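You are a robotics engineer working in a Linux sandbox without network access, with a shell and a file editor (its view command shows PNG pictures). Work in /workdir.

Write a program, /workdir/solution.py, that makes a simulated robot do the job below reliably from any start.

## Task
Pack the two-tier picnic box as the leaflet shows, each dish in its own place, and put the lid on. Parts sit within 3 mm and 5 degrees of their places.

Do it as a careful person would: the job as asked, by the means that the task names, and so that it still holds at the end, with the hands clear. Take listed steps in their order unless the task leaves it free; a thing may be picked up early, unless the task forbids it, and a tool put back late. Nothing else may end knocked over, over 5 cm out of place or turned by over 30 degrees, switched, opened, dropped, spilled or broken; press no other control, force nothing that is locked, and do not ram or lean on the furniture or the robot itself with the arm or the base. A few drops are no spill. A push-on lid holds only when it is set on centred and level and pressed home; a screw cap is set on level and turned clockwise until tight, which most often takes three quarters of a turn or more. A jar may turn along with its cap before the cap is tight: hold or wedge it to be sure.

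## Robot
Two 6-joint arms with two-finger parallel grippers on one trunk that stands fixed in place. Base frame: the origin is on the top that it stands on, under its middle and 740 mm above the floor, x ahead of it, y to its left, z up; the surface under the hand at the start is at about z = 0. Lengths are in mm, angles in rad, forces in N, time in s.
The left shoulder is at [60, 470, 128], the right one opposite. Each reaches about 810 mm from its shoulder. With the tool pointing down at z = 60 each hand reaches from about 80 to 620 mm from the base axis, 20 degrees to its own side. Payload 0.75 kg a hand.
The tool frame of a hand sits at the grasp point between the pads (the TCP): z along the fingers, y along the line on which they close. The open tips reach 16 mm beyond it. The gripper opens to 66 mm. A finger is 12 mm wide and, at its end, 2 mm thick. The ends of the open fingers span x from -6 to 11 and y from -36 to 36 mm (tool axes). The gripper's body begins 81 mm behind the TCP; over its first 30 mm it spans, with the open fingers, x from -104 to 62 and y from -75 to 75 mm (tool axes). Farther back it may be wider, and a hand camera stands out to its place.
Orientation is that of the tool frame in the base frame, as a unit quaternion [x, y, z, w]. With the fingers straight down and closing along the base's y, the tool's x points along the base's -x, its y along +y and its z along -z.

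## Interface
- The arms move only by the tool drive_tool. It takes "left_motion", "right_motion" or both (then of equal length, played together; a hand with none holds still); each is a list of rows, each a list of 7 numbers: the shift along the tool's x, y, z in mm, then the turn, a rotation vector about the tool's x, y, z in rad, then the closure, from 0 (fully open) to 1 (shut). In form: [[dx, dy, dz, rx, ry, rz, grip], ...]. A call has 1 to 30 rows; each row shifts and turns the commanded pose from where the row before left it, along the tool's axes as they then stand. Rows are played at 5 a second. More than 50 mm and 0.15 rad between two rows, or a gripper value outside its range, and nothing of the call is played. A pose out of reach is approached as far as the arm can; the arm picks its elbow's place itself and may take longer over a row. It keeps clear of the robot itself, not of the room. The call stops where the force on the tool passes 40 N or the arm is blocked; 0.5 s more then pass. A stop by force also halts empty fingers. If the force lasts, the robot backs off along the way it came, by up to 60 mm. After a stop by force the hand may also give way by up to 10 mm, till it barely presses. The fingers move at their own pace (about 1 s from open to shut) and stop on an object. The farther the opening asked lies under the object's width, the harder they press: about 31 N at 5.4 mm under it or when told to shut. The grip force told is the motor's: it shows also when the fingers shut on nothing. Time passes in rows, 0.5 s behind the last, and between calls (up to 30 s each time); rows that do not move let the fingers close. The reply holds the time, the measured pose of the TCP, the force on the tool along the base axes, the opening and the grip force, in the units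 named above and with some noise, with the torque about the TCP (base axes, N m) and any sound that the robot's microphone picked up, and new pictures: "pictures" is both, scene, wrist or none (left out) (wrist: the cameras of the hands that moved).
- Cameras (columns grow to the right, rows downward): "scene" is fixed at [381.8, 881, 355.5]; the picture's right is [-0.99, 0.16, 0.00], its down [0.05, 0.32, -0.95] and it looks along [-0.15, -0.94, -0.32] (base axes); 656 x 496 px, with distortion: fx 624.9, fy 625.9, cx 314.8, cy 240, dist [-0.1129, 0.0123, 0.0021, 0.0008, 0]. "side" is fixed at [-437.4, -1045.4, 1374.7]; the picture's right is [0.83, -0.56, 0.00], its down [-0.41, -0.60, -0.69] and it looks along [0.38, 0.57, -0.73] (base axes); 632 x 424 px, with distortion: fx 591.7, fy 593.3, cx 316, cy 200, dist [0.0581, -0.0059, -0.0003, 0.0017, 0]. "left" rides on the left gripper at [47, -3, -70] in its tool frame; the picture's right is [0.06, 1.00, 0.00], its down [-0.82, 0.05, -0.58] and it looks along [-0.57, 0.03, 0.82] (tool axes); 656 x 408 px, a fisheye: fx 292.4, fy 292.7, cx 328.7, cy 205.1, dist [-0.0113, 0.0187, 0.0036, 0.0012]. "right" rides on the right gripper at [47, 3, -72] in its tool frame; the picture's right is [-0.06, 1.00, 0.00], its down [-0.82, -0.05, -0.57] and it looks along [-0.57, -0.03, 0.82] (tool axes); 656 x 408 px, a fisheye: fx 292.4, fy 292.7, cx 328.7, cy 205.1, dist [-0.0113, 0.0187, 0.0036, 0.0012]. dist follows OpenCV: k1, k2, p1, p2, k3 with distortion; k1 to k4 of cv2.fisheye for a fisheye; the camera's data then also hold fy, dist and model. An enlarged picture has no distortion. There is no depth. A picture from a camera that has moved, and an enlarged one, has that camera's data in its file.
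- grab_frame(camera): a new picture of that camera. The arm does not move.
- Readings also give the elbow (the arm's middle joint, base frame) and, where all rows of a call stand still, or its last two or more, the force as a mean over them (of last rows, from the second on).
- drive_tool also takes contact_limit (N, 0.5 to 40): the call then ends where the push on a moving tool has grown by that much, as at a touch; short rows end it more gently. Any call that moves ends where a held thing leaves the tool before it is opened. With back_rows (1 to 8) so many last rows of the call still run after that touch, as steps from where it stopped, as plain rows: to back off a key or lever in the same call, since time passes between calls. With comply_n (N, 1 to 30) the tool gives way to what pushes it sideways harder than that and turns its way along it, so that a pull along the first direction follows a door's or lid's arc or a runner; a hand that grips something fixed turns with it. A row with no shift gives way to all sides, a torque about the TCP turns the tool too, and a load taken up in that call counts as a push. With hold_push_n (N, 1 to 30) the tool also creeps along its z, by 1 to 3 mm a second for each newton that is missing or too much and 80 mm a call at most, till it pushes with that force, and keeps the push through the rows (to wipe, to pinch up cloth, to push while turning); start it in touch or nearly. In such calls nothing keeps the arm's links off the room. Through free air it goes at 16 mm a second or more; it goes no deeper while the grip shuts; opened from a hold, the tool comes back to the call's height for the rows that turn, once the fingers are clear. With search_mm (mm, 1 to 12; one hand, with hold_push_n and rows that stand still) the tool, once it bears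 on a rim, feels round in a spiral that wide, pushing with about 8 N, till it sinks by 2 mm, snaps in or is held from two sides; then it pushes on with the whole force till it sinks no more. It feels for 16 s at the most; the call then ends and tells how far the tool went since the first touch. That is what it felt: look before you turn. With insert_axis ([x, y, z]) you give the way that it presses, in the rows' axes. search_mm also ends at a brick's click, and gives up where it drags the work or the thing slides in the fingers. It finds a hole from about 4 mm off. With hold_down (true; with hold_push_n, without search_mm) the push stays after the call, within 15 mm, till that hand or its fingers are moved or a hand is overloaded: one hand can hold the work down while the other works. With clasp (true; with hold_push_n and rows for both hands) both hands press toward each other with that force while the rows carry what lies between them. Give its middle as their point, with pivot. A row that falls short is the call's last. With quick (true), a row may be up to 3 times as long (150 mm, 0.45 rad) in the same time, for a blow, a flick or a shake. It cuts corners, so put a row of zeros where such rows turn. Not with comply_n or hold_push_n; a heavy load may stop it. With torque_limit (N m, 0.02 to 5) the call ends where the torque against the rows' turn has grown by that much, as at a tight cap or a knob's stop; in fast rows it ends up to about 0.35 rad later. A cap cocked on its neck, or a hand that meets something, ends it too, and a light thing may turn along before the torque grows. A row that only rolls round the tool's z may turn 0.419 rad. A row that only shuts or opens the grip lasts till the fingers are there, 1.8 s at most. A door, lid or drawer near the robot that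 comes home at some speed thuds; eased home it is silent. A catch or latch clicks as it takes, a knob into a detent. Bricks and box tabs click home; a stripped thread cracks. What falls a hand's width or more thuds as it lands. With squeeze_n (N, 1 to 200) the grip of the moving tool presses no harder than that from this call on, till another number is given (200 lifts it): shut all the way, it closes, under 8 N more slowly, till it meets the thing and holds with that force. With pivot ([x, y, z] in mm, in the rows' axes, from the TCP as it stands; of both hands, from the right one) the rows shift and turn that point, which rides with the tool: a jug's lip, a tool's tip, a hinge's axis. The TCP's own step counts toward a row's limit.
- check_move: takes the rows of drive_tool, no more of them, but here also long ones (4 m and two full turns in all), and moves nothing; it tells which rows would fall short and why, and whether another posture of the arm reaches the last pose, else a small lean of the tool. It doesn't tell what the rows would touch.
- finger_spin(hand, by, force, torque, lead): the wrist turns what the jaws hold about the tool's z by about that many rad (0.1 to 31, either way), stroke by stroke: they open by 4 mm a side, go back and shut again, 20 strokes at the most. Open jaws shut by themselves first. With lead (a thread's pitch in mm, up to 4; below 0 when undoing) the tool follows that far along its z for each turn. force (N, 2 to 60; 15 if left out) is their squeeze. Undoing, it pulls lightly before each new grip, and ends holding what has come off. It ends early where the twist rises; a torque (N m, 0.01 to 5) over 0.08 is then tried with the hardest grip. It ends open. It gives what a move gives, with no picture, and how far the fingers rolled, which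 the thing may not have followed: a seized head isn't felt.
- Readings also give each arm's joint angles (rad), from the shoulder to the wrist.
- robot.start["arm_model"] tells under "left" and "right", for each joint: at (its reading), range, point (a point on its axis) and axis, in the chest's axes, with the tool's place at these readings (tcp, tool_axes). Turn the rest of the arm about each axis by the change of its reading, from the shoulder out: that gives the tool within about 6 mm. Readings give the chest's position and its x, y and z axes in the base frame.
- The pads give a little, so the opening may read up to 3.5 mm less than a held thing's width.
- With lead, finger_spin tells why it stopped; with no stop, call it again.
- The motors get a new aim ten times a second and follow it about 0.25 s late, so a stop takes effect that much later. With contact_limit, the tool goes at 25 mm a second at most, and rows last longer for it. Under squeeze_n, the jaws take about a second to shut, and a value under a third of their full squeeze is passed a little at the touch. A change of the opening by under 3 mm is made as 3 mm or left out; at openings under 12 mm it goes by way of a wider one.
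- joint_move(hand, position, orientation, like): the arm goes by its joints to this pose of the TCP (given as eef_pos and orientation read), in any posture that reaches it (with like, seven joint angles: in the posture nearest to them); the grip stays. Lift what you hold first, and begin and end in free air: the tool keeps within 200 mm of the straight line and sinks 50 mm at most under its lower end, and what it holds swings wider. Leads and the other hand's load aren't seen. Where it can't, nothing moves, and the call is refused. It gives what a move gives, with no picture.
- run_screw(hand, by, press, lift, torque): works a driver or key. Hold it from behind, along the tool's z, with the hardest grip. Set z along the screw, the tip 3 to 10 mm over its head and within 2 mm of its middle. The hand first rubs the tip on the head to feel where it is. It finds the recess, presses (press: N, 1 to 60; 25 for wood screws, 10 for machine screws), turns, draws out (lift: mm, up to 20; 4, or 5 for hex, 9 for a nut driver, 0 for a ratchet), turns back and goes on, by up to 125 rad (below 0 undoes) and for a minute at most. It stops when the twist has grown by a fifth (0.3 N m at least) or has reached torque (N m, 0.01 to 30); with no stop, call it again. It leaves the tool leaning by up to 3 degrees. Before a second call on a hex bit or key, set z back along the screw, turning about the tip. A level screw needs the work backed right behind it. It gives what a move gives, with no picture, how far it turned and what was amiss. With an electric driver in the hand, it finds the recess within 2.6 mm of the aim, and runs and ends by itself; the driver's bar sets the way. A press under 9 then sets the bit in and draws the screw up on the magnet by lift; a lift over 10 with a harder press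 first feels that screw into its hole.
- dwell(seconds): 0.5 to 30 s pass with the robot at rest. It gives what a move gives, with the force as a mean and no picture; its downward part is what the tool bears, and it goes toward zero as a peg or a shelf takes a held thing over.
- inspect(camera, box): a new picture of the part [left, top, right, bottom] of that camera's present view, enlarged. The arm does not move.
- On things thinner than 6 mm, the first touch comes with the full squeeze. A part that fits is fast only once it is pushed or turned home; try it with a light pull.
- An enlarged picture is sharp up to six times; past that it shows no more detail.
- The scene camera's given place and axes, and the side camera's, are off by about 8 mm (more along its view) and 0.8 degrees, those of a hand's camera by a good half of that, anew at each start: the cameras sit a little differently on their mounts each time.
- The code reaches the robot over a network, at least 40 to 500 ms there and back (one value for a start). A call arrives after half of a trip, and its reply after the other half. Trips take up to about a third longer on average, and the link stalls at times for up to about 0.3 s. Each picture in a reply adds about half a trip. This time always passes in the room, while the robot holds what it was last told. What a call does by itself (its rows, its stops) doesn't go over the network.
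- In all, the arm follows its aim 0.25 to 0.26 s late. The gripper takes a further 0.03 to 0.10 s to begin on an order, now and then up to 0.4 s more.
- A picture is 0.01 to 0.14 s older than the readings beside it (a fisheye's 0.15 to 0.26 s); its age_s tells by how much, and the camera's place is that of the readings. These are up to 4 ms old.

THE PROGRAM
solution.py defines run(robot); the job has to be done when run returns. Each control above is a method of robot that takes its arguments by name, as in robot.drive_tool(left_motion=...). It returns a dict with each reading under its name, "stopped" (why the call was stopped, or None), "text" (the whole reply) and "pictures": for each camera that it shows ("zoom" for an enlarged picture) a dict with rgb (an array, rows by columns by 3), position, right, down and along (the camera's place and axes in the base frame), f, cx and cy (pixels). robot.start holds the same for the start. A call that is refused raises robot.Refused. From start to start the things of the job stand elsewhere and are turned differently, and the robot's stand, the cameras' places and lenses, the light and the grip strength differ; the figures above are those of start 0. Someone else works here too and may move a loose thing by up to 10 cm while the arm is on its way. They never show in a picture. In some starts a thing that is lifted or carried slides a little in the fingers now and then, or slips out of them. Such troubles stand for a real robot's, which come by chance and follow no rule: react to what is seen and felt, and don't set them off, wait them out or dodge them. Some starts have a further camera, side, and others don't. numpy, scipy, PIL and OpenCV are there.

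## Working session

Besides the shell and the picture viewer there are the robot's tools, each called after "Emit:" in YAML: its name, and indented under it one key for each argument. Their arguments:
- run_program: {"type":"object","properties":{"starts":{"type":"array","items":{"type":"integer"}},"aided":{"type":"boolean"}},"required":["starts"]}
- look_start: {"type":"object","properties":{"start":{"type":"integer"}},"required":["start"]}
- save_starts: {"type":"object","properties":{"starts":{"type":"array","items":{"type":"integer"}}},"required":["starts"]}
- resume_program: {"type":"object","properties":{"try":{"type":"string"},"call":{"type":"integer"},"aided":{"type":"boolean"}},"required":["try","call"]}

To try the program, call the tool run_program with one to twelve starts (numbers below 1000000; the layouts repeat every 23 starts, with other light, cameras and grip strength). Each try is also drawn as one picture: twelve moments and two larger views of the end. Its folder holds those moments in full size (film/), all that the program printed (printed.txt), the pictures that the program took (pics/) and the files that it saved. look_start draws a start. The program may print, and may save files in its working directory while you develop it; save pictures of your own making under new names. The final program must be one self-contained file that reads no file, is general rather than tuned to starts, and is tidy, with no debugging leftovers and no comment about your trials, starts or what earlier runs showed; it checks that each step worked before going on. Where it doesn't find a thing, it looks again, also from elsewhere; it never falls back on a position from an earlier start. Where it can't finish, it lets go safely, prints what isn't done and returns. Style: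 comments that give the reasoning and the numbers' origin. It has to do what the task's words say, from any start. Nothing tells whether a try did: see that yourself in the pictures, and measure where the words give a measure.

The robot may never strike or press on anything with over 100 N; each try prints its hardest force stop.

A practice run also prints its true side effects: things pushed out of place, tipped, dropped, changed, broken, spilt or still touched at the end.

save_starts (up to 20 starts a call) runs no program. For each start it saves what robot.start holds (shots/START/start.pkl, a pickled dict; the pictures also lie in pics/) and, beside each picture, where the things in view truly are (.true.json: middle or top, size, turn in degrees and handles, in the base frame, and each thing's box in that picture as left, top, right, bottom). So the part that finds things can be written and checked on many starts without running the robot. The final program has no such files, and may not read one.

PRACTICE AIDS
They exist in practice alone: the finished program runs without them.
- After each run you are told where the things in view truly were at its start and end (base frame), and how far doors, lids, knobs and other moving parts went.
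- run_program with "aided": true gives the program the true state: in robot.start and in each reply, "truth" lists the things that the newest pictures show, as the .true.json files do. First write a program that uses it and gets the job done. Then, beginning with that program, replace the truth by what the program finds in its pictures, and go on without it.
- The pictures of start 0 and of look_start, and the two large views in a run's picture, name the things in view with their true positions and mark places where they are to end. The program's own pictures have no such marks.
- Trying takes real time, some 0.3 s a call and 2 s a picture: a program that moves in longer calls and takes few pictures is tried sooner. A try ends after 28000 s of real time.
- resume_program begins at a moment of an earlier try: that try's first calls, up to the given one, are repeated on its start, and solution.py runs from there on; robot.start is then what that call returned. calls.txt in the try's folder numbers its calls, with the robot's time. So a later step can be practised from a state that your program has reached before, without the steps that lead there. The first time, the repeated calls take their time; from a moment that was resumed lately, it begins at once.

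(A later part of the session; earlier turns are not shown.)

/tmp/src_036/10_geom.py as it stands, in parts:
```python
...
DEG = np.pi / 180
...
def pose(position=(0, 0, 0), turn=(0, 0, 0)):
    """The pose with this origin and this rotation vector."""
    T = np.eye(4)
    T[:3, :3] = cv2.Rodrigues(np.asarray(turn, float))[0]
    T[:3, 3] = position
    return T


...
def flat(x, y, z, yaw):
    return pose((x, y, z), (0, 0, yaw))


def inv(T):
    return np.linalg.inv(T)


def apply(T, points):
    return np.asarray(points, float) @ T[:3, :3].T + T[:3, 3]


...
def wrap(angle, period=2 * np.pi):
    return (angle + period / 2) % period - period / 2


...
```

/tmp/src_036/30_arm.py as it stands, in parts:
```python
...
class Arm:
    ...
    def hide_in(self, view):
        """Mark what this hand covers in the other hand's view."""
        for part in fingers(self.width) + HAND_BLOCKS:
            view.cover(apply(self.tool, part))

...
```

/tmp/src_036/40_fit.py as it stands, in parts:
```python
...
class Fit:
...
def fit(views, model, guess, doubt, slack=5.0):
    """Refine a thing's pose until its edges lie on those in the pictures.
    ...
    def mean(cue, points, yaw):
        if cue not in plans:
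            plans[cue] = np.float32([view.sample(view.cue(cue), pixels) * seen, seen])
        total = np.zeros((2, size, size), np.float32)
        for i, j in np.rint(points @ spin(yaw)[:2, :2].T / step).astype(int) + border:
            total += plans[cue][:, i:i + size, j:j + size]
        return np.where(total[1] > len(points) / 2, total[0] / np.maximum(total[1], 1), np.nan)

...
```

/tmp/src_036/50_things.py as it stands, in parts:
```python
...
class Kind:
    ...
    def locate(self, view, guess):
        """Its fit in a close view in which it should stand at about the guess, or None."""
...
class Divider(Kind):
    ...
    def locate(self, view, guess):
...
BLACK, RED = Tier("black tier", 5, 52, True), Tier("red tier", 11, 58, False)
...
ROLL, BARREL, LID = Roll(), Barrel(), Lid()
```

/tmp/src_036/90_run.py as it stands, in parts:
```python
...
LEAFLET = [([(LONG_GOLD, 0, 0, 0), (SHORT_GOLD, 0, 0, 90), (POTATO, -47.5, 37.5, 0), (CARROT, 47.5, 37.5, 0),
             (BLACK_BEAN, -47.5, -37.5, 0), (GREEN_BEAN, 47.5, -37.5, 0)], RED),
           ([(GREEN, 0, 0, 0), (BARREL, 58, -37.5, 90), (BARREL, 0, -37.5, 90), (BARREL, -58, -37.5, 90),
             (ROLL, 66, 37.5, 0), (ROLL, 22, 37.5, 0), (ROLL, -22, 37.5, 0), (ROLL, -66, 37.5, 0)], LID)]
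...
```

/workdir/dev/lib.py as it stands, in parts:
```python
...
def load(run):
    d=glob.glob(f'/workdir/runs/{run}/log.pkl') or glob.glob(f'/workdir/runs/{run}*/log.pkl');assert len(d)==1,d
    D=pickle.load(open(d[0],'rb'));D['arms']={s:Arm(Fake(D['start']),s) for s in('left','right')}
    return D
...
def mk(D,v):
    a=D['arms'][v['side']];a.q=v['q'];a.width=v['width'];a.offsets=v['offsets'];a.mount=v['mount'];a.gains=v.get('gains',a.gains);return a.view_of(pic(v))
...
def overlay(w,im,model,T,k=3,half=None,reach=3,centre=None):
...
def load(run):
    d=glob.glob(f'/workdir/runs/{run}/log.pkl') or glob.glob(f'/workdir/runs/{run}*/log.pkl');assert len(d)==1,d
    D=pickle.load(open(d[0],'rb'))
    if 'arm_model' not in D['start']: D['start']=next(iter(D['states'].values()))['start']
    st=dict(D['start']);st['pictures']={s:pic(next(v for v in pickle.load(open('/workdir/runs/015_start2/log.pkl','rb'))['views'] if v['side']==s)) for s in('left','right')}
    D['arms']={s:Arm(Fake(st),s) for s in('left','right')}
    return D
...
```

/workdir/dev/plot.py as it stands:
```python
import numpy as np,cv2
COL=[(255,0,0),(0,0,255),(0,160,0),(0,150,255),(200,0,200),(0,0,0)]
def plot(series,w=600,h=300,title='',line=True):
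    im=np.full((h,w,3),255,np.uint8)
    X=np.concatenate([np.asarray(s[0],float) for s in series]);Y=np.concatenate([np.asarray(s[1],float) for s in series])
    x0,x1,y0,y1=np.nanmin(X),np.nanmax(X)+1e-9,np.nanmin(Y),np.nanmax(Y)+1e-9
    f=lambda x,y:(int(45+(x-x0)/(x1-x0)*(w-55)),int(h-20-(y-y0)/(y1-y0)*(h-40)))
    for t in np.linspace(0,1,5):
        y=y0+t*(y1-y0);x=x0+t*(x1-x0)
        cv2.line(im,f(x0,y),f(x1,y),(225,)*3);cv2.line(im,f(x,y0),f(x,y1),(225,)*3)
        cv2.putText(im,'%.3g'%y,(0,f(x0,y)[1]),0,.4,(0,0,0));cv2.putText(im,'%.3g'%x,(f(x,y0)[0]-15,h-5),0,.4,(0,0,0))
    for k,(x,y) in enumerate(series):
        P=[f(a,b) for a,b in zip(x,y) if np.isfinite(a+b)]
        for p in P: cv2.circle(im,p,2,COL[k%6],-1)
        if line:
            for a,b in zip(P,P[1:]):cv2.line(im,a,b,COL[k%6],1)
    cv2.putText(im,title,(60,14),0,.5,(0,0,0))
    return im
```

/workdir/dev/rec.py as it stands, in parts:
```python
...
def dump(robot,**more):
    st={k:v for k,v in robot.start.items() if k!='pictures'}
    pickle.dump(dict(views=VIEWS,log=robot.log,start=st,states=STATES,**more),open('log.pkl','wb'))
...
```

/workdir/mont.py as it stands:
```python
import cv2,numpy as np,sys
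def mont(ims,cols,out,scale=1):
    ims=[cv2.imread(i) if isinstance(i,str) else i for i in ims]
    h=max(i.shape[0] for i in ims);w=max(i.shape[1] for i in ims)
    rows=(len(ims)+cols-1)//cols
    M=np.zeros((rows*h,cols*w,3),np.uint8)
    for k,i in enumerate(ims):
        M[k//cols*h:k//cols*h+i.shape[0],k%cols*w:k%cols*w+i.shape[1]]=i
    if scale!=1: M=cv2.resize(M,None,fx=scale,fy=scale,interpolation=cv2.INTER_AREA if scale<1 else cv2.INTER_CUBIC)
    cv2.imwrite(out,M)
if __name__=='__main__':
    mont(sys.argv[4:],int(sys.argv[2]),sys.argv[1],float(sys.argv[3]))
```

```bash
cd /workdir && cat dev/lib.py && cat dev/t54.py && cat dev/show.py && cat dev/n.sh && cat dev/c.py && cat dev/ed.py
```

```text
import sys,glob,pickle
sys.path.insert(0,'/workdir');sys.path.insert(0,'/workdir/dev')
for f in sorted(glob.glob('/workdir/src/[1-9]*.py')): exec(compile(open(f).read(),f,'exec'))
from mont import mont
from plot import plot
np.set_printoptions(suppress=True,linewidth=220,precision=2)
class Fake:
    def __init__(s,start): s.start=start
def load(run):
    d=glob.glob(f'/workdir/runs/{run}/log.pkl') or glob.glob(f'/workdir/runs/{run}*/log.pkl');assert len(d)==1,d
    D=pickle.load(open(d[0],'rb'));D['arms']={s:Arm(Fake(D['start']),s) for s in('left','right')}
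    return D
def pic(v):
    p=dict(v['picture']);p['rgb']=cv2.imdecode(p['rgb'],1);return p
def bgr(v): return pic(v)['rgb'][...,::-1].copy()
def mk(D,v):
    a=D['arms'][v['side']];a.q=v['q'];a.width=v['width'];a.offsets=v['offsets'];a.mount=v['mount'];a.gains=v.get('gains',a.gains);return a.view_of(pic(v))
def tagged(D,tag): return [v for v in D['views'] if v['tag']==tag]
def dots(im,uv,col=(255,0,0),k=1,r=1):
    for u in np.reshape(uv,(-1,2)):
        if abs(u).max()<3000: cv2.circle(im,tuple(((u+.5)*k-.5).round().astype(int).tolist()),r,col,-1)
    return im

def dataset():
    for s in(0,1,2,3,5,6,7,9,10,11):
        D=load(f'014_start{s}');D['s']=s
        for v in tagged(D,'cal'): l=[u for u in D['views'] if u['side']==v['side']][-1];v['offsets']=l['offsets'];v['mount']=l['mount']
        for v in tagged(D,'survey')[1::3]: D['arms'][v['side']].gains=mk(D,v).grey_gains()
        w=mk(D,tagged(D,'cal')[0]);T=fit([w],BLACK.edges,flat(340,0,0,-np.pi/2),ON_A_LEVEL,15).pose
        D['off']=T@inv(flat(340,0,0,-np.pi/2));D['tier']=T
        yield D
def true_poses(D,truth,name=None):
    for t in truth:
        if name is None or name in t['name']:
            yield t['name'],D['off']@flat(*t['centre'][:2],t['foot_top_z'][0],(t['yaw']+(90 if 'barrel' in t['name'] else 0))*DEG)
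def overlay(w,im,model,T,k=3,half=None,reach=3,centre=None):
    im=cv2.resize(im,None,fx=k,fy=k,interpolation=cv2.INTER_CUBIC);U=[]
    for e in model(apply(inv(T),w.pose[:3,3])):
        f,n,iv,ok=e.find(w,T,reach);u=w.pixels(apply(T,e.points));good=ok&(np.abs(((f-u)*n).sum(1))<1)
        dots(im,u[good],(0,255,0),k);dots(im,u[~good&iv],(255,0,0),k);dots(im,f[ok&~good],(0,255,255),k);U.append(u)
    if half:
        c=(np.vstack(U).mean(0) if centre is None else np.array(centre))*k;im=cv2.getRectSubPix(im,tuple(int(2*h*k) for h in np.broadcast_to(half,2)),tuple(map(float,c)))
    return im

class _R:
    def rays(self, pixels):
        """The directions, in the base frame, in which these pixels look."""
        xy = (np.asarray(pixels, float) - self.centre) / self.focal
        depth = np.ones(xy.shape[:-1])
        if self.fisheye is not None:
            bent = np.linalg.norm(xy, axis=-1) + 1e-9
            theta = bent
            for _ in range(6):
                theta = bent / self._bend(theta)
            depth = bent / np.tan(theta)
        return unit(np.concatenate([xy, depth[..., None]], -1)) @ self.pose[:3, :3].T

    def on_level(self, pixels, z):
        """The points at height z that show at these pixels."""
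        d = self.rays(pixels)
        return self.pose[:3, 3] + d * ((z - self.pose[2, 3]) / d[..., 2])[..., None]

View.rays=_R.rays;View.on_level=_R.on_level
def note(*a): print(*a)
def off(A,B):
    t=twist(inv(A)@B);return np.r_[t[:3],t[3:]/DEG].round(1)
def load(run):
    d=glob.glob(f'/workdir/runs/{run}/log.pkl') or glob.glob(f'/workdir/runs/{run}*/log.pkl');assert len(d)==1,d
    D=pickle.load(open(d[0],'rb'))
    if 'arm_model' not in D['start']: D['start']=next(iter(D['states'].values()))['start']
    st=dict(D['start']);st['pictures']={s:pic(next(v for v in pickle.load(open('/workdir/runs/015_start2/log.pkl','rb'))['views'] if v['side']==s)) for s in('left','right')}
    D['arms']={s:Arm(Fake(st),s) for s in('left','right')}
    return D
def scores(view,kind,z,centre,half,count=3):
    """dev: search with scores"""
    got=[];orig=kind.pattern
    def pat(mean): r=orig(mean);got.append(np.nan_to_num(r));return r
    kind.pattern=pat;K=kind.least_score;kind.least_score=0.01
    try: G=search(view,kind,z,centre,half,count=count)
    finally: del kind.pattern;kind.least_score=K
    S=np.max(got,0);n=S.shape[0]//2
    return [(round(float(S[int(round((g[0,3]-centre[0])/2))+n,int(round((g[1,3]-centre[1])/2))+n]),2),g) for g in G]
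exec(open('dev/t53.py').read().split("if __name__")[0])
rows={}
for r,D,kind,v0,v,v2,ndown in cases(sys.argv[1]):
    red=kind in(ROLL,BARREL);tier=RED if red else BLACK;w=mk(D,v);guess=v['tool']@v['held']
    B=tbox(v['truth'],red,None);T=tpose(v['truth'],kind,guess)
    if B is None or T is None: continue
    w2=mk(D,v);w2.cover(apply(guess,kind.corners()));box=fit([w2],tier.edges,v['box'],(3,3,1,.004,.004,.02)).pose
    C=B@inv(box);out=[]
    for play in(None,(1e-3,1,4,.01,.03,.05),(1e-3,1,1e-3,1e-4,1e-4,.05)):
        F=guess if play is None else fit([w.uncovered()],kind.held_edges,guess,play).pose
        e=(C@F)[:3,3]-T[:3,3];out+=list(e@v['tool'][:3,:3][:,:2])+[wrap(yaw_of(C@F)-yaw_of(T),np.pi)/DEG*(not kind.is_round)]
    T2=tpose(v2['truth'],kind,guess);B2=tbox(v2['truth'],red,B)
    w=mk(D,v2);box=fit([w],tier.edges,v2['box'],(3,3,1,.004,.004,.02)).pose
    g=v2['box']@inv(B2)@levelled(T2,B2[2,3]+tier.floor)
    for gg in(g,box@inv(B2)@levelled(T2,B2[2,3]+tier.floor)):
        f=kind.locate(w,gg);e=(B2@inv(box)@f.pose)[:3,3]-T2[:3,3] if f else np.zeros(3);e[2]=0;out+=list(e@v['tool'][:3,:3][:,:2])
    rows.setdefault('cup' if isinstance(kind,Cup) else kind.name,[]).append(out)
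    if kind is ROLL: print(r,v['call'],v['side'][0],v['width'],np.array(out),(T[2,3]-(C@guess)[2,3]).round(1))
for k,x in rows.items():
    x=np.array(x);print(k,len(x));print(' mean',x.mean(0));print(' std ',x.std(0));print(' max ',np.abs(x).max(0))
exec(open('dev/lib.py').read())
D=load(sys.argv[1]);V=D['views'];ids=[int(i) for i in sys.argv[4:]]
ims=[cv2.putText(bgr(V[i]),str(i),(5,25),0,.8,(255,255,0),2) for i in ids]
mont(ims,int(sys.argv[2]),'v/a.png',float(sys.argv[3]))
#!/bin/sh
# n.sh run from to : notes between call numbers
awk -v a=$2 -v b=$3 '{split(substr($1,2),x,",");if(x[1]+0>=a&&x[1]+0<=b)print}' runs/$1/notes.txt | sed -E 's/ +/ /g;s/\[ /[/g;s/ \]/]/g;s/array//' | cut -c1-170
import sys,pickle,numpy as np
np.set_printoptions(suppress=True,precision=1,linewidth=200)
D=pickle.load(open(f'/workdir/runs/{sys.argv[1]}/log.pkl','rb'))
for n,name,k,r in D['log']:
    if int(sys.argv[2])<=n<=int(sys.argv[3]) and 'time' in r:
        s='left' if 'left_motion' in k or k.get('hand')=='left' or k.get('camera')=='left' else 'right'
        rows=k.get(s+'_motion');t=r['text'].split('time:')[0].strip()[:400]
        print(n,name,s,len(rows) if rows else '',round(r['time'],1),np.array(r[s+'_eef_pos']),'F',np.array(r[s+'_wrist_force']),'w',r[s+'_gripper_width'],r[s+'_gripper_force'],t if len(sys.argv)>4 or 'short' in t or r['stopped'] else '')
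def sub(f,a,b):
    f='/workdir/src/'+f;s=open(f).read();assert s.count(a)==1,(f,a,s.count(a));open(f,'w').write(s.replace(a,b))
def between(f,a,b,new):
    f='/workdir/src/'+f;s=open(f).read();i=s.index(a);j=s.index(b,i) if b else len(s);open(f,'w').write(s[:i]+new+s[j:])
```

```bash
cd /workdir && dev/n.sh 036_start32 265 312 | cut -c1-200 | head -40; python3 dev/c.py 036_start32 272 302 2>&1 | cut -c1-220 | head -40
```

```text
[265,v66] seen 325 0.93 [-0.2 0.5 0.2 -0. 0.3 -0.] err[0.3 -1.5 1.7 -0.1]
[265,v66] result [0.2 -0.5 0.2 0. -0.3 -0.]
[265,v66] STATE red tier 0 265
[267,v66] plan green divider R 1.1 (-24, 0, 15, ([53., 56.])) 90 90
[269,v67] sight 107 0.97 err[1.3 1. 0.1 0.2]
[275,v67] at grasp [0.7 0.2]
[276,v67] width 3.1 19.9
[277,v67] TROUBLE the right arm was stopped: stopped in row 6 (right hand): the held thing left the tool; the commanded pose is now the measured one
[283,v68] box from above 285 1.0 [-1.9 -0.2 0.6 0. 0. -0.]
[286,v69] box from above 269 1.0 [0.7 -0.2 -0.2 -0. 0. -0.1]
[290,v70] plan green divider R 1.1 (-24, 0, 15, ([53. , 52.7])) 90 90
[292,v71] sight 109 1.0 err[1.1 1.1 0.2 0.4]
[297,v71] at grasp [0.8 0.3]
[298,v71] width 3.1 20.2
[299,v71] TROUBLE the right arm was stopped: stopped in row 7 (right hand): the held thing left the tool; the commanded pose is now the measured one
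[305,v72] box from above 285 1.0 [-0.7 0.3 0.1 0. -0. 0.1]
[308,v73] box from above 269 0.99 [0.7 -0.5 -0.2 -0. 0. -0.1]
272 drive_tool right 2 507.8 [134.7 -14.3  83. ] F [-0.4 -2.4  0.3] w 21.8 0.1 
273 drive_tool right 7 510.0 [132.9 -12.5  44.5] F [-0.5  0.7  2.4] w 21.8 0.1 
274 drive_tool right 2 511.1 [135.6 -13.1  43.6] F [-0.4  1.5  2.6] w 21.8 0.1 
275 drive_tool right 2 512.3 [134.4 -13.   43.2] F [0.8 0.6 2. ] w 21.8 0.1 
276 drive_tool right 4 514.3 [133.9 -12.8  42.4] F [0.2 2.8 7. ] w 3.1 19.9 
277 drive_tool right 7 516.6 [134.5 -12.3  74.9] F [-0.7  0.4  0.5] w 0.0 16.2 
278 drive_tool right 4 518.2 [134.5 -12.3  74.9] F [1.  0.3 0.8] w 0.0 15.6 
279 drive_tool right 4 520.4 [134.5 -12.3  74.9] F [ 0.1  0.2 -0.1] w 22.1 0.1 
280 drive_tool right 10 523.2 [134.6 -11.7 155.3] F [-0.2 -0.2 -2.9] w 22.1 0.1 
281 drive_tool right 4 525.4 [134.5 -11.7 157. ] F [ 0.  -1.2 -2.6] w 65.6 0.1 
282 drive_tool right 12 528.6 [317.6 -46.5 261.5] F [-5.  -6.6 -6. ] w 65.6 0.0 
284 drive_tool right 16 533.4 [ 227.9 -405.1  275.6] F [3.8 1.5 1.8] w 65.6 0.0 
285 drive_tool left 16 537.4 [316.4  35.5 253.4] F [-4.1  7.8 -4.6] w 66.0 0.0 
287 drive_tool left 16 542.2 [236.5 406.3 274.2] F [ 2.7 -1.8  1.6] w 66.0 0.2 
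288 drive_tool right 18 546.7 [127.3   6.6 258.2] F [-1.2 -9.2 -4.6] w 65.6 0.1 
291 drive_tool right 23 553.2 [132.3 -15.5  87.9] F [0.2 1.2 2.2] w 65.6 0.1 
293 drive_tool right 4 556.0 [132.4 -15.5  85.4] F [-1.  -2.9  0.6] w 22.1 0.1 
294 drive_tool right 2 557.2 [132.7 -15.6  85.1] F [-0.7  1.   1.7] w 22.1 0.1 
295 drive_tool right 2 558.4 [133.6 -16.1  83.8] F [1.2 2.  2. ] w 22.1 0.0 
296 drive_tool right 7 560.6 [134.  -15.3  44.1] F [-0.2  1.8  2. ] w 22.1 0.0 
297 drive_tool right 2 561.8 [134.6 -15.8  43.3] F [-0.3 -0.6  1.5] w 22.1 0.1 
298 drive_tool right 4 563.8 [135.1 -15.9  42.5] F [ 0.  -0.7  1.3] w 3.1 20.2 
299 drive_tool right 7 566.5 [135.2 -14.3  82.8] F [ 0.  -0.2  0.1] w 0.0 15.3 
300 drive_tool right 4 568.1 [135.2 -14.3  82.8] F [-0.3  0.8  0.1] w 0.0 15.5 
301 drive_tool right 4 570.1 [135.2 -14.3  82.8] F [ 0.6 -0.7  0.1] w 22.1 0.1 
302 drive_tool right 9 572.6 [135.4 -13.4 144.9] F [ 0.3 -0.5 -2.4] w 22.1 0.0 
```

```bash
cd /workdir && python3 dev/show.py 036_start32 2 1 71 74 75 76 && python3 - <<'E'
import pickle
D=pickle.load(open('runs/036_start32/log.pkl','rb'))
seen=None
for n,name,k,r in D['log']:
    for t in r.get('truth') or []:
        if ('green div' in t['name'] or 'rack' in t['name']) and 265<n<315: print(n,{a:b for a,b in t.items() if a!='box'})
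print({t['name'] for n,name,k,r in D['log'] for t in r.get('truth') or []})
E
```

```text
266 {'name': 'green divider', 'centre': [127.0, 13.0, 25.0], 'size': [185.0, 4.0, 38.0], 'yaw': -91.0, 'tilt': 0, 'foot_top_z': [6.0, 44.0]}
267 {'name': 'green divider', 'centre': [127.0, 13.0, 25.0], 'size': [185.0, 4.0, 38.0], 'yaw': -91.0, 'tilt': 0, 'foot_top_z': [6.0, 44.0]}
268 {'name': 'green divider', 'centre': [127.0, 13.0, 25.0], 'size': [185.0, 4.0, 38.0], 'yaw': -91.0, 'tilt': 0, 'foot_top_z': [6.0, 44.0]}
269 {'name': 'green divider', 'centre': [127.0, 13.0, 25.0], 'size': [185.0, 4.0, 38.0], 'yaw': -91.0, 'tilt': 0, 'foot_top_z': [6.0, 44.0]}
270 {'name': 'green divider', 'centre': [127.0, 13.0, 25.0], 'size': [185.0, 4.0, 38.0], 'yaw': -91.0, 'tilt': 0, 'foot_top_z': [6.0, 44.0]}
271 {'name': 'green divider', 'centre': [127.0, 13.0, 25.0], 'size': [185.0, 4.0, 38.0], 'yaw': -91.0, 'tilt': 0, 'foot_top_z': [6.0, 44.0]}
272 {'name': 'green divider', 'centre': [127.0, 13.0, 25.0], 'size': [185.0, 4.0, 38.0], 'yaw': -91.0, 'tilt': 0, 'foot_top_z': [6.0, 44.0]}
273 {'name': 'green divider', 'centre': [127.0, 13.0, 25.0], 'size': [185.0, 4.0, 38.0], 'yaw': -91.0, 'tilt': 0, 'foot_top_z': [6.0, 44.0]}
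274 {'name': 'green divider', 'centre': [127.0, 13.0, 25.0], 'size': [185.0, 4.0, 38.0], 'yaw': -91.0, 'tilt': 0, 'foot_top_z': [6.0, 44.0]}
275 {'name': 'green divider', 'centre': [127.0, 13.0, 25.0], 'size': [185.0, 4.0, 38.0], 'yaw': -91.0, 'tilt': 0, 'foot_top_z': [6.0, 44.0]}
276 {'name': 'green divider', 'centre': [128.0, 13.0, 25.0], 'size': [185.0, 4.0, 38.0], 'yaw': -91.0, 'tilt': 0, 'foot_top_z': [6.0, 44.0]}
277 {'name': 'green divider', 'centre': [128.0, 10.0, 25.0], 'size': [185.0, 4.0, 38.0], 'yaw': -91.0, 'tilt': 0, 'foot_top_z': [6.0, 44.0]}
278 {'name': 'green divider', 'centre': [128.0, 10.0, 25.0], 'size': [185.0, 4.0, 38.0], 'yaw': -91.0, 'tilt': 0, 'foot_top_z': [6.0, 44.0]}
279 {'name': 'green divider', 'centre': [128.0, 10.0, 25.0], 'size': [185.0, 4.0, 38.0], 'yaw': -91.0, 'tilt': 0, 'foot_top_z': [6.0, 44.0]}
280 {'name': 'green divider', 'centre': [128.0, 10.0, 25.0], 'size': [185.0, 4.0, 38.0], 'yaw': -91.0, 'tilt': 0, 'foot_top_z': [6.0, 44.0]}
281 {'name': 'green divider', 'centre': [128.0, 10.0, 25.0], 'size': [185.0, 4.0, 38.0], 'yaw': -91.0, 'tilt': 0, 'foot_top_z': [6.0, 44.0]}
282 {'name': 'green divider', 'centre': [128.0, 10.0, 25.0], 'size': [185.0, 4.0, 38.0], 'yaw': -91.0, 'tilt': 0, 'foot_top_z': [6.0, 44.0]}
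283 {'name': 'green divider', 'centre': [128.0, 10.0, 25.0], 'size': [185.0, 4.0, 38.0], 'yaw': -91.0, 'tilt': 0, 'foot_top_z': [6.0, 44.0]}
284 {'name': 'green divider', 'centre': [128.0, 10.0, 25.0], 'size': [185.0, 4.0, 38.0], 'yaw': -91.0, 'tilt': 0, 'foot_top_z': [6.0, 44.0]}
285 {'name': 'green divider', 'centre': [128.0, 10.0, 25.0], 'size': [185.0, 4.0, 38.0], 'yaw': -91.0, 'tilt': 0, 'foot_top_z': [6.0, 44.0]}
286 {'name': 'green divider', 'centre': [128.0, 10.0, 25.0], 'size': [185.0, 4.0, 38.0], 'yaw': -91.0, 'tilt': 0, 'foot_top_z': [6.0, 44.0]}
287 {'name': 'green divider', 'centre': [128.0, 10.0, 25.0], 'size': [185.0, 4.0, 38.0], 'yaw': -91.0, 'tilt': 0, 'foot_top_z': [6.0, 44.0]}
288 {'name': 'green divider', 'centre': [128.0, 10.0, 25.0], 'size': [185.0, 4.0, 38.0], 'yaw': -91.0, 'tilt': 0, 'foot_top_z': [6.0, 44.0]}
289 {'name': 'green divider', 'centre': [128.0, 10.0, 25.0], 'size': [185.0, 4.0, 38.0], 'yaw': -91.0, 'tilt': 0, 'foot_top_z': [6.0, 44.0]}
290 {'name': 'green divider', 'centre': [128.0, 10.0, 25.0], 'size': [185.0, 4.0, 38.0], 'yaw': -91.0, 'tilt': 0, 'foot_top_z': [6.0, 44.0]}
291 {'name': 'green divider', 'centre': [128.0, 10.0, 25.0], 'size': [185.0, 4.0, 38.0], 'yaw': -91.0, 'tilt': 0, 'foot_top_z': [6.0, 44.0]}
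292 {'name': 'green divider', 'centre': [128.0, 10.0, 25.0], 'size': [185.0, 4.0, 38.0], 'yaw': -91.0, 'tilt': 0, 'foot_top_z': [6.0, 44.0]}
293 {'name': 'green divider', 'centre': [128.0, 10.0, 25.0], 'size': [185.0, 4.0, 38.0], 'yaw': -91.0, 'tilt': 0, 'foot_top_z': [6.0, 44.0]}
294 {'name': 'green divider', 'centre': [128.0, 10.0, 25.0], 'size': [185.0, 4.0, 38.0], 'yaw': -91.0, 'tilt': 0, 'foot_top_z': [6.0, 44.0]}
295 {'name': 'green divider', 'centre': [128.0, 10.0, 25.0], 'size': [185.0, 4.0, 38.0], 'yaw': -91.0, 'tilt': 0, 'foot_top_z': [6.0, 44.0]}
296 {'name': 'green divider', 'centre': [128.0, 10.0, 25.0], 'size': [185.0, 4.0, 38.0], 'yaw': -91.0, 'tilt': 0, 'foot_top_z': [6.0, 44.0]}
297 {'name': 'green divider', 'centre': [128.0, 10.0, 25.0], 'size': [185.0, 4.0, 38.0], 'yaw': -91.0, 'tilt': 0, 'foot_top_z': [6.0, 44.0]}
298 {'name': 'green divider', 'centre': [129.0, 10.0, 25.0], 'size': [185.0, 4.0, 38.0], 'yaw': -90.0, 'tilt': 0, 'foot_top_z': [6.0, 44.0]}
299 {'name': 'green divider', 'centre': [154.0, 3.0, 18.0], 'size': [185.0, 4.0, 38.0], 'yaw': -115.0, 'tilt': 90, 'foot_top_z': [16.0, 20.0]}
300 {'name': 'green divider', 'centre': [154.0, 3.0, 18.0], 'size': [185.0, 4.0, 38.0], 'yaw': -115.0, 'tilt': 90, 'foot_top_z': [16.0, 20.0]}
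301 {'name': 'green divider', 'centre': [154.0, 3.0, 18.0], 'size': [185.0, 4.0, 38.0], 'yaw': -115.0, 'tilt': 90, 'foot_top_z': [16.0, 20.0]}
302 {'name': 'green divider', 'centre': [154.0, 3.0, 18.0], 'size': [185.0, 4.0, 38.0], 'yaw': -115.0, 'tilt': 90, 'foot_top_z': [16.0, 20.0]}
303 {'name': 'green divider', 'centre': [154.0, 3.0, 18.0], 'size': [185.0, 4.0, 38.0], 'yaw': -115.0, 'tilt': 90, 'foot_top_z': [16.0, 20.0]}
304 {'name': 'green divider', 'centre': [154.0, 3.0, 18.0], 'size': [185.0, 4.0, 38.0], 'yaw': -115.0, 'tilt': 90, 'foot_top_z': [16.0, 20.0]}
305 {'name': 'green divider', 'centre': [154.0, 3.0, 18.0], 'size': [185.0, 4.0, 38.0], 'yaw': -115.0, 'tilt': 90, 'foot_top_z': [16.0, 20.0]}
306 {'name': 'green divider', 'centre': [154.0, 3.0, 18.0], 'size': [185.0, 4.0, 38.0], 'yaw': -115.0, 'tilt': 90, 'foot_top_z': [16.0, 20.0]}
307 {'name': 'green divider', 'centre': [154.0, 3.0, 18.0], 'size': [185.0, 4.0, 38.0], 'yaw': -115.0, 'tilt': 90, 'foot_top_z': [16.0, 20.0]}
308 {'name': 'green divider', 'centre': [154.0, 3.0, 18.0], 'size': [185.0, 4.0, 38.0], 'yaw': -115.0, 'tilt': 90, 'foot_top_z': [16.0, 20.0]}
309 {'name': 'green divider', 'centre': [154.0, 3.0, 18.0], 'size': [185.0, 4.0, 38.0], 'yaw': -115.0, 'tilt': 90, 'foot_top_z': [16.0, 20.0]}
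310 {'name': 'green divider', 'centre': [154.0, 3.0, 18.0], 'size': [185.0, 4.0, 38.0], 'yaw': -115.0, 'tilt': 90, 'foot_top_z': [16.0, 20.0]}
311 {'name': 'green divider', 'centre': [154.0, 3.0, 18.0], 'size': [185.0, 4.0, 38.0], 'yaw': -115.0, 'tilt': 90, 'foot_top_z': [16.0, 20.0]}
312 {'name': 'green divider', 'centre': [154.0, 3.0, 18.0], 'size': [185.0, 4.0, 38.0], 'yaw': -115.0, 'tilt': 90, 'foot_top_z': [16.0, 20.0]}
313 {'name': 'green divider', 'centre': [154.0, 3.0, 18.0], 'size': [185.0, 4.0, 38.0], 'yaw': -115.0, 'tilt': 90, 'foot_top_z': [16.0, 20.0]}
314 {'name': 'green divider', 'centre': [154.0, 3.0, 18.0], 'size': [185.0, 4.0, 38.0], 'yaw': -115.0, 'tilt': 90, 'foot_top_z': [16.0, 20.0]}
{'carrot salad cup', 'black lid', 'short gold divider', 'rice barrel', 'green divider', 'sushi roll', 'red tier', 'potato salad cup', 'green bean cup', 'black bean cup', 'long gold divider'}
```

View /workdir/v/a.png

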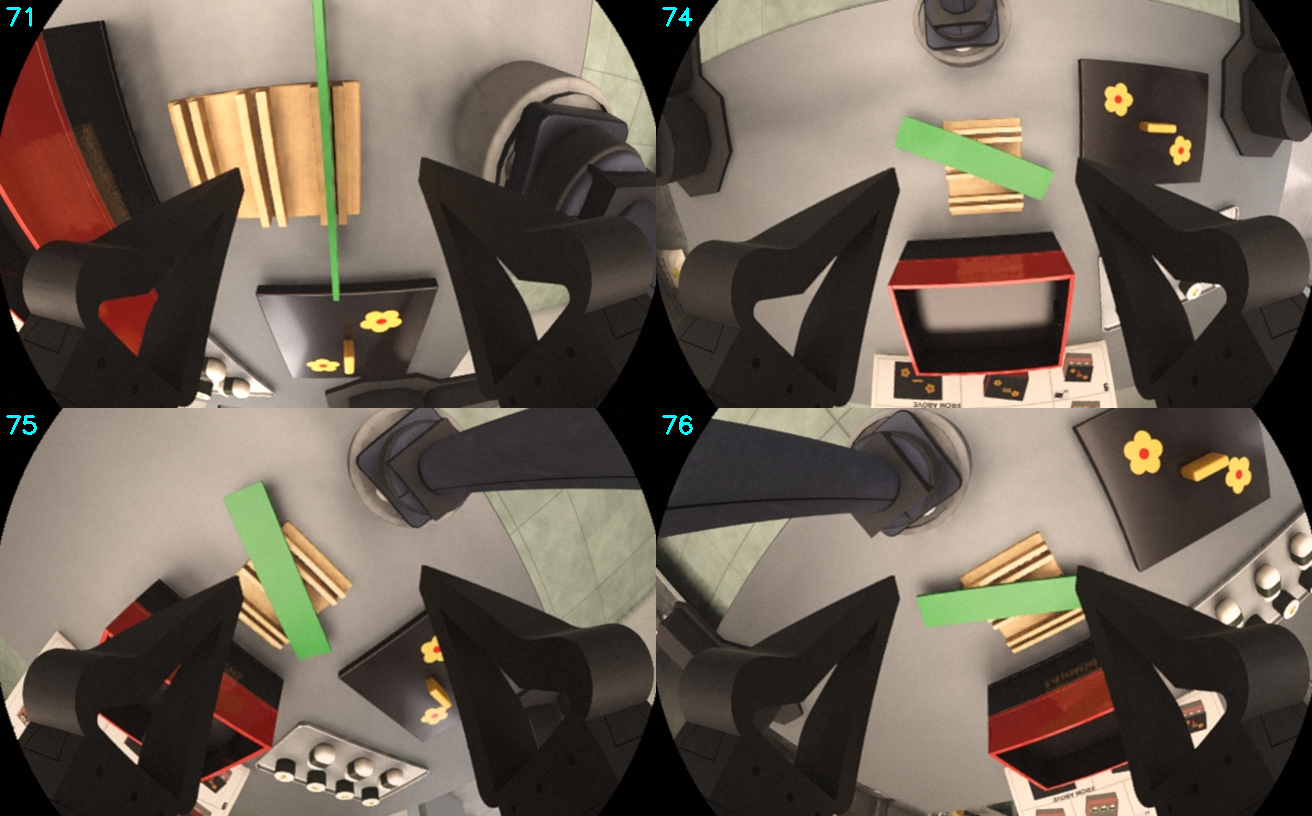

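```bash
cd /workdir && cat > dev/t64.py <<'E'
exec(open('dev/lib.py').read())
from multiprocessing import Pool
PL=[(k,x,y,BLACK) for k,x,y,_ in LEAFLET[0][0][2:]]+[(k,x,y,RED) for k,x,y,_ in LEAFLET[1][0][1:]]
def truebox(tr,red):
    g=[t for t in tr if t['name'] in(('red tier','green divider') if red else('long gold divider','short gold divider'))]
    if not g: return None
    c=np.mean([t['centre'][:2] for t in g],0);y=np.mean([wrap((t['yaw']+(90 if 'short' in t['name'] else 0)+90)*DEG,np.pi) for t in g])
    return flat(*c,46*red,y-np.pi/2)
def cases(r):
    D=load(r);out=[];last={}
    for v in D['views']:
        if v['tag']=='check' and v['picture'].get('model')=='fisheye' and v['held'] is None:
            red=v['box'][2,3]>20;tip=apply(inv(v['box']),v['tool'][:3,3])
            i=min((i for i,p in enumerate(PL) if (p[3] is RED)==red),key=lambda i:np.hypot(tip[0]-PL[i][1],tip[1]-PL[i][2]))
            if np.hypot(tip[0]-PL[i][1],tip[1]-PL[i][2])<22: last[i]=v
    for i,v in last.items():
        kind,x,y,tier=PL[i];B=truebox(v['truth'],tier is RED)
        c=[apply(inv(B),t['centre']) for t in v['truth'] if t['name']==kind.name]
        if not c: continue
        c=min(c,key=lambda c:np.hypot(c[0]-x,c[1]-y))
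        if np.hypot(c[0]-x,c[1]-y)<8: out.append((r,i,D,v,c))
    return out
def measure(D,v,i):
    kind,x,y,tier=PL[i];w=mk(D,v);box=fit([w],tier.edges,v['box'],(3,3,1,.004,.004,.02)).pose;tier.hide_in(w,box)
    f=kind.locate(w,box@flat(x,y,tier.floor,90*DEG*(kind is BARREL)))
    return w,box,f
def one(r):
    out=[]
    for r,i,D,v,c in cases(r):
        w,box,f=measure(D,v,i)
        if f: out.append((r,i,apply(inv(box),f.pose[:3,3])-(PL[i][1],PL[i][2],PL[i][3].floor),c[:2]-PL[i][1:3],apply(inv(box),w.pose[:3,3])-(PL[i][1],PL[i][2],0),f.count))
    return out
RUNS=[d.split('/')[-1] for p in sys.argv[1].split(',') for d in sorted(glob.glob(f'/workdir/runs/{p}*'))]
if __name__=='__main__':
    R=sum(Pool(6).map(one,RUNS),[])
    for i,p in enumerate(PL):
        m=np.array([r[2] for r in R if r[1]==i]);t=np.array([r[3] for r in R if r[1]==i]);e=np.array([r[4] for r in R if r[1]==i])
        print(f'{p[0].name[:10]:10} {p[1]:5} n{len(m)} meas',m.mean(0).round(1),'true',t.mean(0).round(1),t.std(0).round(1),'m-t',(m[:,:2]-t).mean(0).round(1),(m[:,:2]-t).std(0).round(1),'eye',e.mean(0).round(0),e.std(0).round(0)[:2],'maxtrue',np.hypot(*t.T).max().round(1))
E
nproc; python3 dev/t64.py 036
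```

```text
2
potato sal -47.5 n12 meas [-0.2  0.8  0.2] true [-0.1  0.8] [1.1 0.7] m-t [-0.  0.] [0.4 0.3] eye [ 25. -61. 158.] [6. 5.] maxtrue 2.5
carrot sal  47.5 n12 meas [ 0.1 -0.1  0.2] true [0.1 0.1] [0.6 1. ] m-t [ 0.  -0.2] [0.4 0.4] eye [ -2. -42. 178.] [3. 7.] maxtrue 2.1
black bean -47.5 n12 meas [-0.3  0.9 -0. ] true [-0.5  0.8] [0.5 0.7] m-t [0.2 0.1] [0.3 0.4] eye [  6. -64. 159.] [2. 4.] maxtrue 2.1
green bean  47.5 n12 meas [-0.3  0.8  0.1] true [-0.4  0.9] [0.6 0.9] m-t [ 0.2 -0.1] [0.3 0.3] eye [ 17. -35. 180.] [2. 3.] maxtrue 2.1
rice barre    58 n11 meas [ 0.8 -0.6 -0.1] true [ 1.  -1.3] [0.8 0.6] m-t [-0.2  0.7] [0.3 0.4] eye [ -3. -45. 174.] [2. 4.] maxtrue 2.7
rice barre     0 n11 meas [ 0.4 -0.7 -0.1] true [ 0.5 -1.4] [0.7 0.8] m-t [-0.1  0.7] [0.3 0.5] eye [  1. -43. 169.] [4. 4.] maxtrue 2.7
rice barre   -58 n11 meas [-0.6 -0.5 -0.1] true [-0.5 -1. ] [0.6 1.1] m-t [-0.1  0.5] [0.3 0.6] eye [  1. -44. 173.] [4. 4.] maxtrue 2.5
sushi roll    66 n11 meas [0.1 0.2 0.2] true [0.6 0.1] [0.8 0.7] m-t [-0.5  0.1] [0.4 0.3] eye [ 46.  -1. 176.] [4. 4.] maxtrue 2.5
sushi roll    22 n11 meas [-0.4  0.   0.4] true [ 0.  -0.1] [0.6 0.7] m-t [-0.4  0.1] [0.4 0.4] eye [-45. -41. 164.] [5. 7.] maxtrue 1.6
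sushi roll   -22 n11 meas [-0.4 -0.1  0.3] true [-0.4 -0.2] [0.8 0.6] m-t [0.  0.1] [0.4 0.4] eye [-40. -41. 168.] [4. 5.] maxtrue 1.6
sushi roll   -66 n11 meas [ 0.1 -0.2 -0. ] true [-0.4 -0.1] [0.7 0.7] m-t [ 0.5 -0.1] [0.8 0.3] eye [-43.  -1. 178.] [4. 4.] maxtrue 2.5
```

```bash
cd /workdir && cat dev/res.py; python3 dev/res.py 036 | tail -30; python3 - <<'E'
import pickle
D=pickle.load(open('runs/036_start33/log.pkl','rb'))
seen=set()
for n,name,k,r in D['log'][::-1]:
    for t in r.get('truth') or []:
        if t['name'] not in seen: seen.add(t['name']);print(n,t)
E
```

```text
import sys,glob,re,numpy as np
np.set_printoptions(suppress=True,precision=2,linewidth=200)
R={};Dn={}
for pat in sys.argv[1:]:
 for d in sorted(glob.glob(f'runs/{pat}*/notes.txt')):
    n=0;down=None
    for l in open(d):
        b=l.split('] ',1)[-1].strip();num=lambda s:[float(x) for x in re.findall(r'-?\d+\.?\d*',s)]
        if b.startswith('plan'): m=re.match(r'plan ([a-z ]+?) ([LR\d])',b);name=m[1];side=m[2]
        if b.startswith('down'): down=num(b)[:3]
        if b.startswith('result') and ('cup' in name or 'roll' in name or 'barrel' in name):
            R.setdefault((name,side,'first' if n==0 or prev!=side else 'again'),[]).append(num(b)[:2]+[num(b)[5]]+down);n+=1;prev=side
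        if b.startswith('STATE'): n=0
for k,x in sorted(R.items()):
    x=np.array(x);r=np.hypot(x[:,0],x[:,1]);print(k,len(x),'mean',x.mean(0),'std',x.std(0),'>1.3: %.2f >1.6: %.2f'%((r>1.3).mean(),(r>1.6).mean()))
('black bean cup', 'R', 'again') 6 mean [-0.7   1.05  0.12 -0.03  0.3  -0.32] std [0.31 0.55 0.46 0.52 0.29 1.25] >1.3: 0.50 >1.6: 0.33
('black bean cup', 'R', 'first') 12 mean [-0.28  1.51  0.03  0.42  0.04  0.23] std [0.87 0.91 0.32 0.86 0.72 2.51] >1.3: 0.67 >1.6: 0.50
('carrot salad cup', 'R', 'again') 2 mean [-0.1   0.5  -0.35  0.45  0.2  -0.25] std [0.3  1.2  0.15 0.95 0.1  0.55] >1.3: 0.50 >1.6: 0.50
('carrot salad cup', 'R', 'first') 12 mean [-0.14 -0.03  0.14 -0.15  0.21 -1.84] std [0.75 0.77 0.41 1.14 0.7  2.35] >1.3: 0.25 >1.6: 0.25
('green bean cup', 'R', 'again') 3 mean [-0.03  0.2  -0.17 -0.13 -0.13  0.93] std [0.26 0.62 0.19 0.76 0.25 0.57] >1.3: 0.00 >1.6: 0.00
('green bean cup', 'R', 'first') 12 mean [-0.66  1.03 -0.04  0.38  0.16 -0.02] std [0.84 0.68 0.37 0.86 0.85 0.94] >1.3: 0.50 >1.6: 0.25
('potato salad cup', 'R', 'again') 2 mean [ 0.25  0.65  0.25 -0.5  -0.75  0.4 ] std [0.65 0.15 0.15 0.5  0.35 0.1 ] >1.3: 0.00 >1.6: 0.00
('potato salad cup', 'R', 'first') 12 mean [-0.38  0.91  0.16  0.23 -0.22 -1.66] std [1.   0.62 0.28 0.93 1.05 1.99] >1.3: 0.50 >1.6: 0.33
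('rice barrel', 'L', 'again') 4 mean [-0.1   1.15  0.2   0.08  0.15 -0.45] std [0.92 0.92 0.19 0.65 0.17 0.79] >1.3: 0.50 >1.6: 0.50
('rice barrel', 'L', 'first') 33 mean [-0.54  0.17  0.05  0.01 -0.08 -1.08] std [0.64 0.97 0.6  0.65 0.71 0.9 ] >1.3: 0.36 >1.6: 0.21
('rice barrel', 'R', 'again') 3 mean [-0.77 -2.    0.17 -0.4  -0.93 -1.17] std [0.45 0.14 0.26 0.5  0.42 0.12] >1.3: 1.00 >1.6: 1.00
('rice barrel', 'R', 'first') 12 mean [-0.7  -0.84 -0.04  0.03 -0.02 -0.97] std [0.65 0.73 0.25 0.42 0.65 0.92] >1.3: 0.67 >1.6: 0.50
('sushi roll', 'L', 'again') 4 mean [ 0.15  0.05  0.02  0.65 -0.17 -0.55] std [1.19 0.78 0.4  1.07 0.79 0.84] >1.3: 0.50 >1.6: 0.25
('sushi roll', 'L', 'first') 46 mean [-0.05 -0.06  0.19 -0.07 -0.01 -1.  ] std [1.19 0.65 0.48 0.66 0.63 1.29] >1.3: 0.33 >1.6: 0.20
('sushi roll', 'R', 'again') 2 mean [-0.05  0.3   0.3  -0.1  -0.45 -1.1 ] std [0.05 0.5  0.1  0.2  0.35 0.  ] >1.3: 0.00 >1.6: 0.00
('sushi roll', 'R', 'first') 11 mean [ 0.65  0.2   0.13  0.08 -0.25 -0.85] std [1.04 0.58 0.52 0.47 0.59 0.27] >1.3: 0.36 >1.6: 0.36
530 {'name': 'red tier', 'centre': [339.0, 2.0, 75.0], 'size': [196.0, 156.0, 58.0], 'yaw': -90.0, 'tilt': 0, 'foot_top_z': [46.0, 104.0]}
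530 {'name': 'black lid', 'centre': [339.0, 2.0, 119.0], 'size': [196.0, 156.0, 42.0], 'yaw': -90.0, 'tilt': 0, 'foot_top_z': [98.0, 140.0]}
530 {'name': 'long gold divider', 'centre': [339.0, 1.0, 24.0], 'size': [185.0, 4.0, 38.0], 'yaw': -90.0, 'tilt': 0, 'foot_top_z': [5.0, 43.0]}
530 {'name': 'short gold divider', 'centre': [339.0, 1.0, 24.0], 'size': [145.0, 4.0, 38.0], 'yaw': 180.0, 'tilt': 0, 'foot_top_z': [5.0, 43.0]}
530 {'name': 'green divider', 'centre': [339.0, 2.0, 76.0], 'size': [185.0, 4.0, 38.0], 'yaw': -90.0, 'tilt': 0, 'foot_top_z': [57.0, 95.0]}
530 {'name': 'black bean cup', 'centre': [302.0, 49.0, 22.0], 'size': [52.0, 52.0, 34.0], 'yaw': 12.0, 'tilt': 0, 'foot_top_z': [5.0, 39.0]}
530 {'name': 'green bean cup', 'centre': [303.0, -46.0, 22.0], 'size': [52.0, 52.0, 34.0], 'yaw': 8.0, 'tilt': 0, 'foot_top_z': [5.0, 39.0]}
530 {'name': 'potato salad cup', 'centre': [378.0, 48.0, 22.0], 'size': [52.0, 52.0, 34.0], 'yaw': 106.0, 'tilt': 0, 'foot_top_z': [5.0, 39.0]}
530 {'name': 'carrot salad cup', 'centre': [377.0, -46.0, 22.0], 'size': [52.0, 52.0, 34.0], 'yaw': 62.0, 'tilt': 0, 'foot_top_z': [5.0, 39.0]}
530 {'name': 'rice barrel', 'centre': [300.0, -56.0, 72.0], 'size': [32.0, 52.0, 31.0], 'yaw': -90.0, 'tilt': 0, 'foot_top_z': [57.0, 88.0]}
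530 {'name': 'sushi roll', 'centre': [377.0, -65.0, 71.0], 'size': [36.0, 36.0, 28.0], 'yaw': -161.0, 'tilt': 0, 'foot_top_z': [57.0, 85.0]}
```

```bash
cd /workdir && cat > dev/t65.py <<'E'
sys_argv=__import__('sys').argv
exec(open('dev/t64.py').read().split("if __name__")[0])
C=[]
for r in RUNS:
    for r,i,D,v,c in cases(r):
        if PL[i][0] is BARREL:
            w,box,f=measure(D,v,i);C.append((r,i,w,box,c,v,f))
ims=[]
for r,i,w,box,c,v,f in C[:6:2]+C[9:15:2]:
    ims.append(overlay(w,bgr(v),BARREL.edges,f.pose,k=5,half=(52,62)))
mont(ims,3,'v/a.png',1)
pickle.dump([(r,i,box,c,v,f.pose,w.pose) for r,i,w,box,c,v,f in C],open('/tmp/barrel_cases.pkl','wb'))
E
python3 dev/t65.py 036
```

```text
(no output)
```

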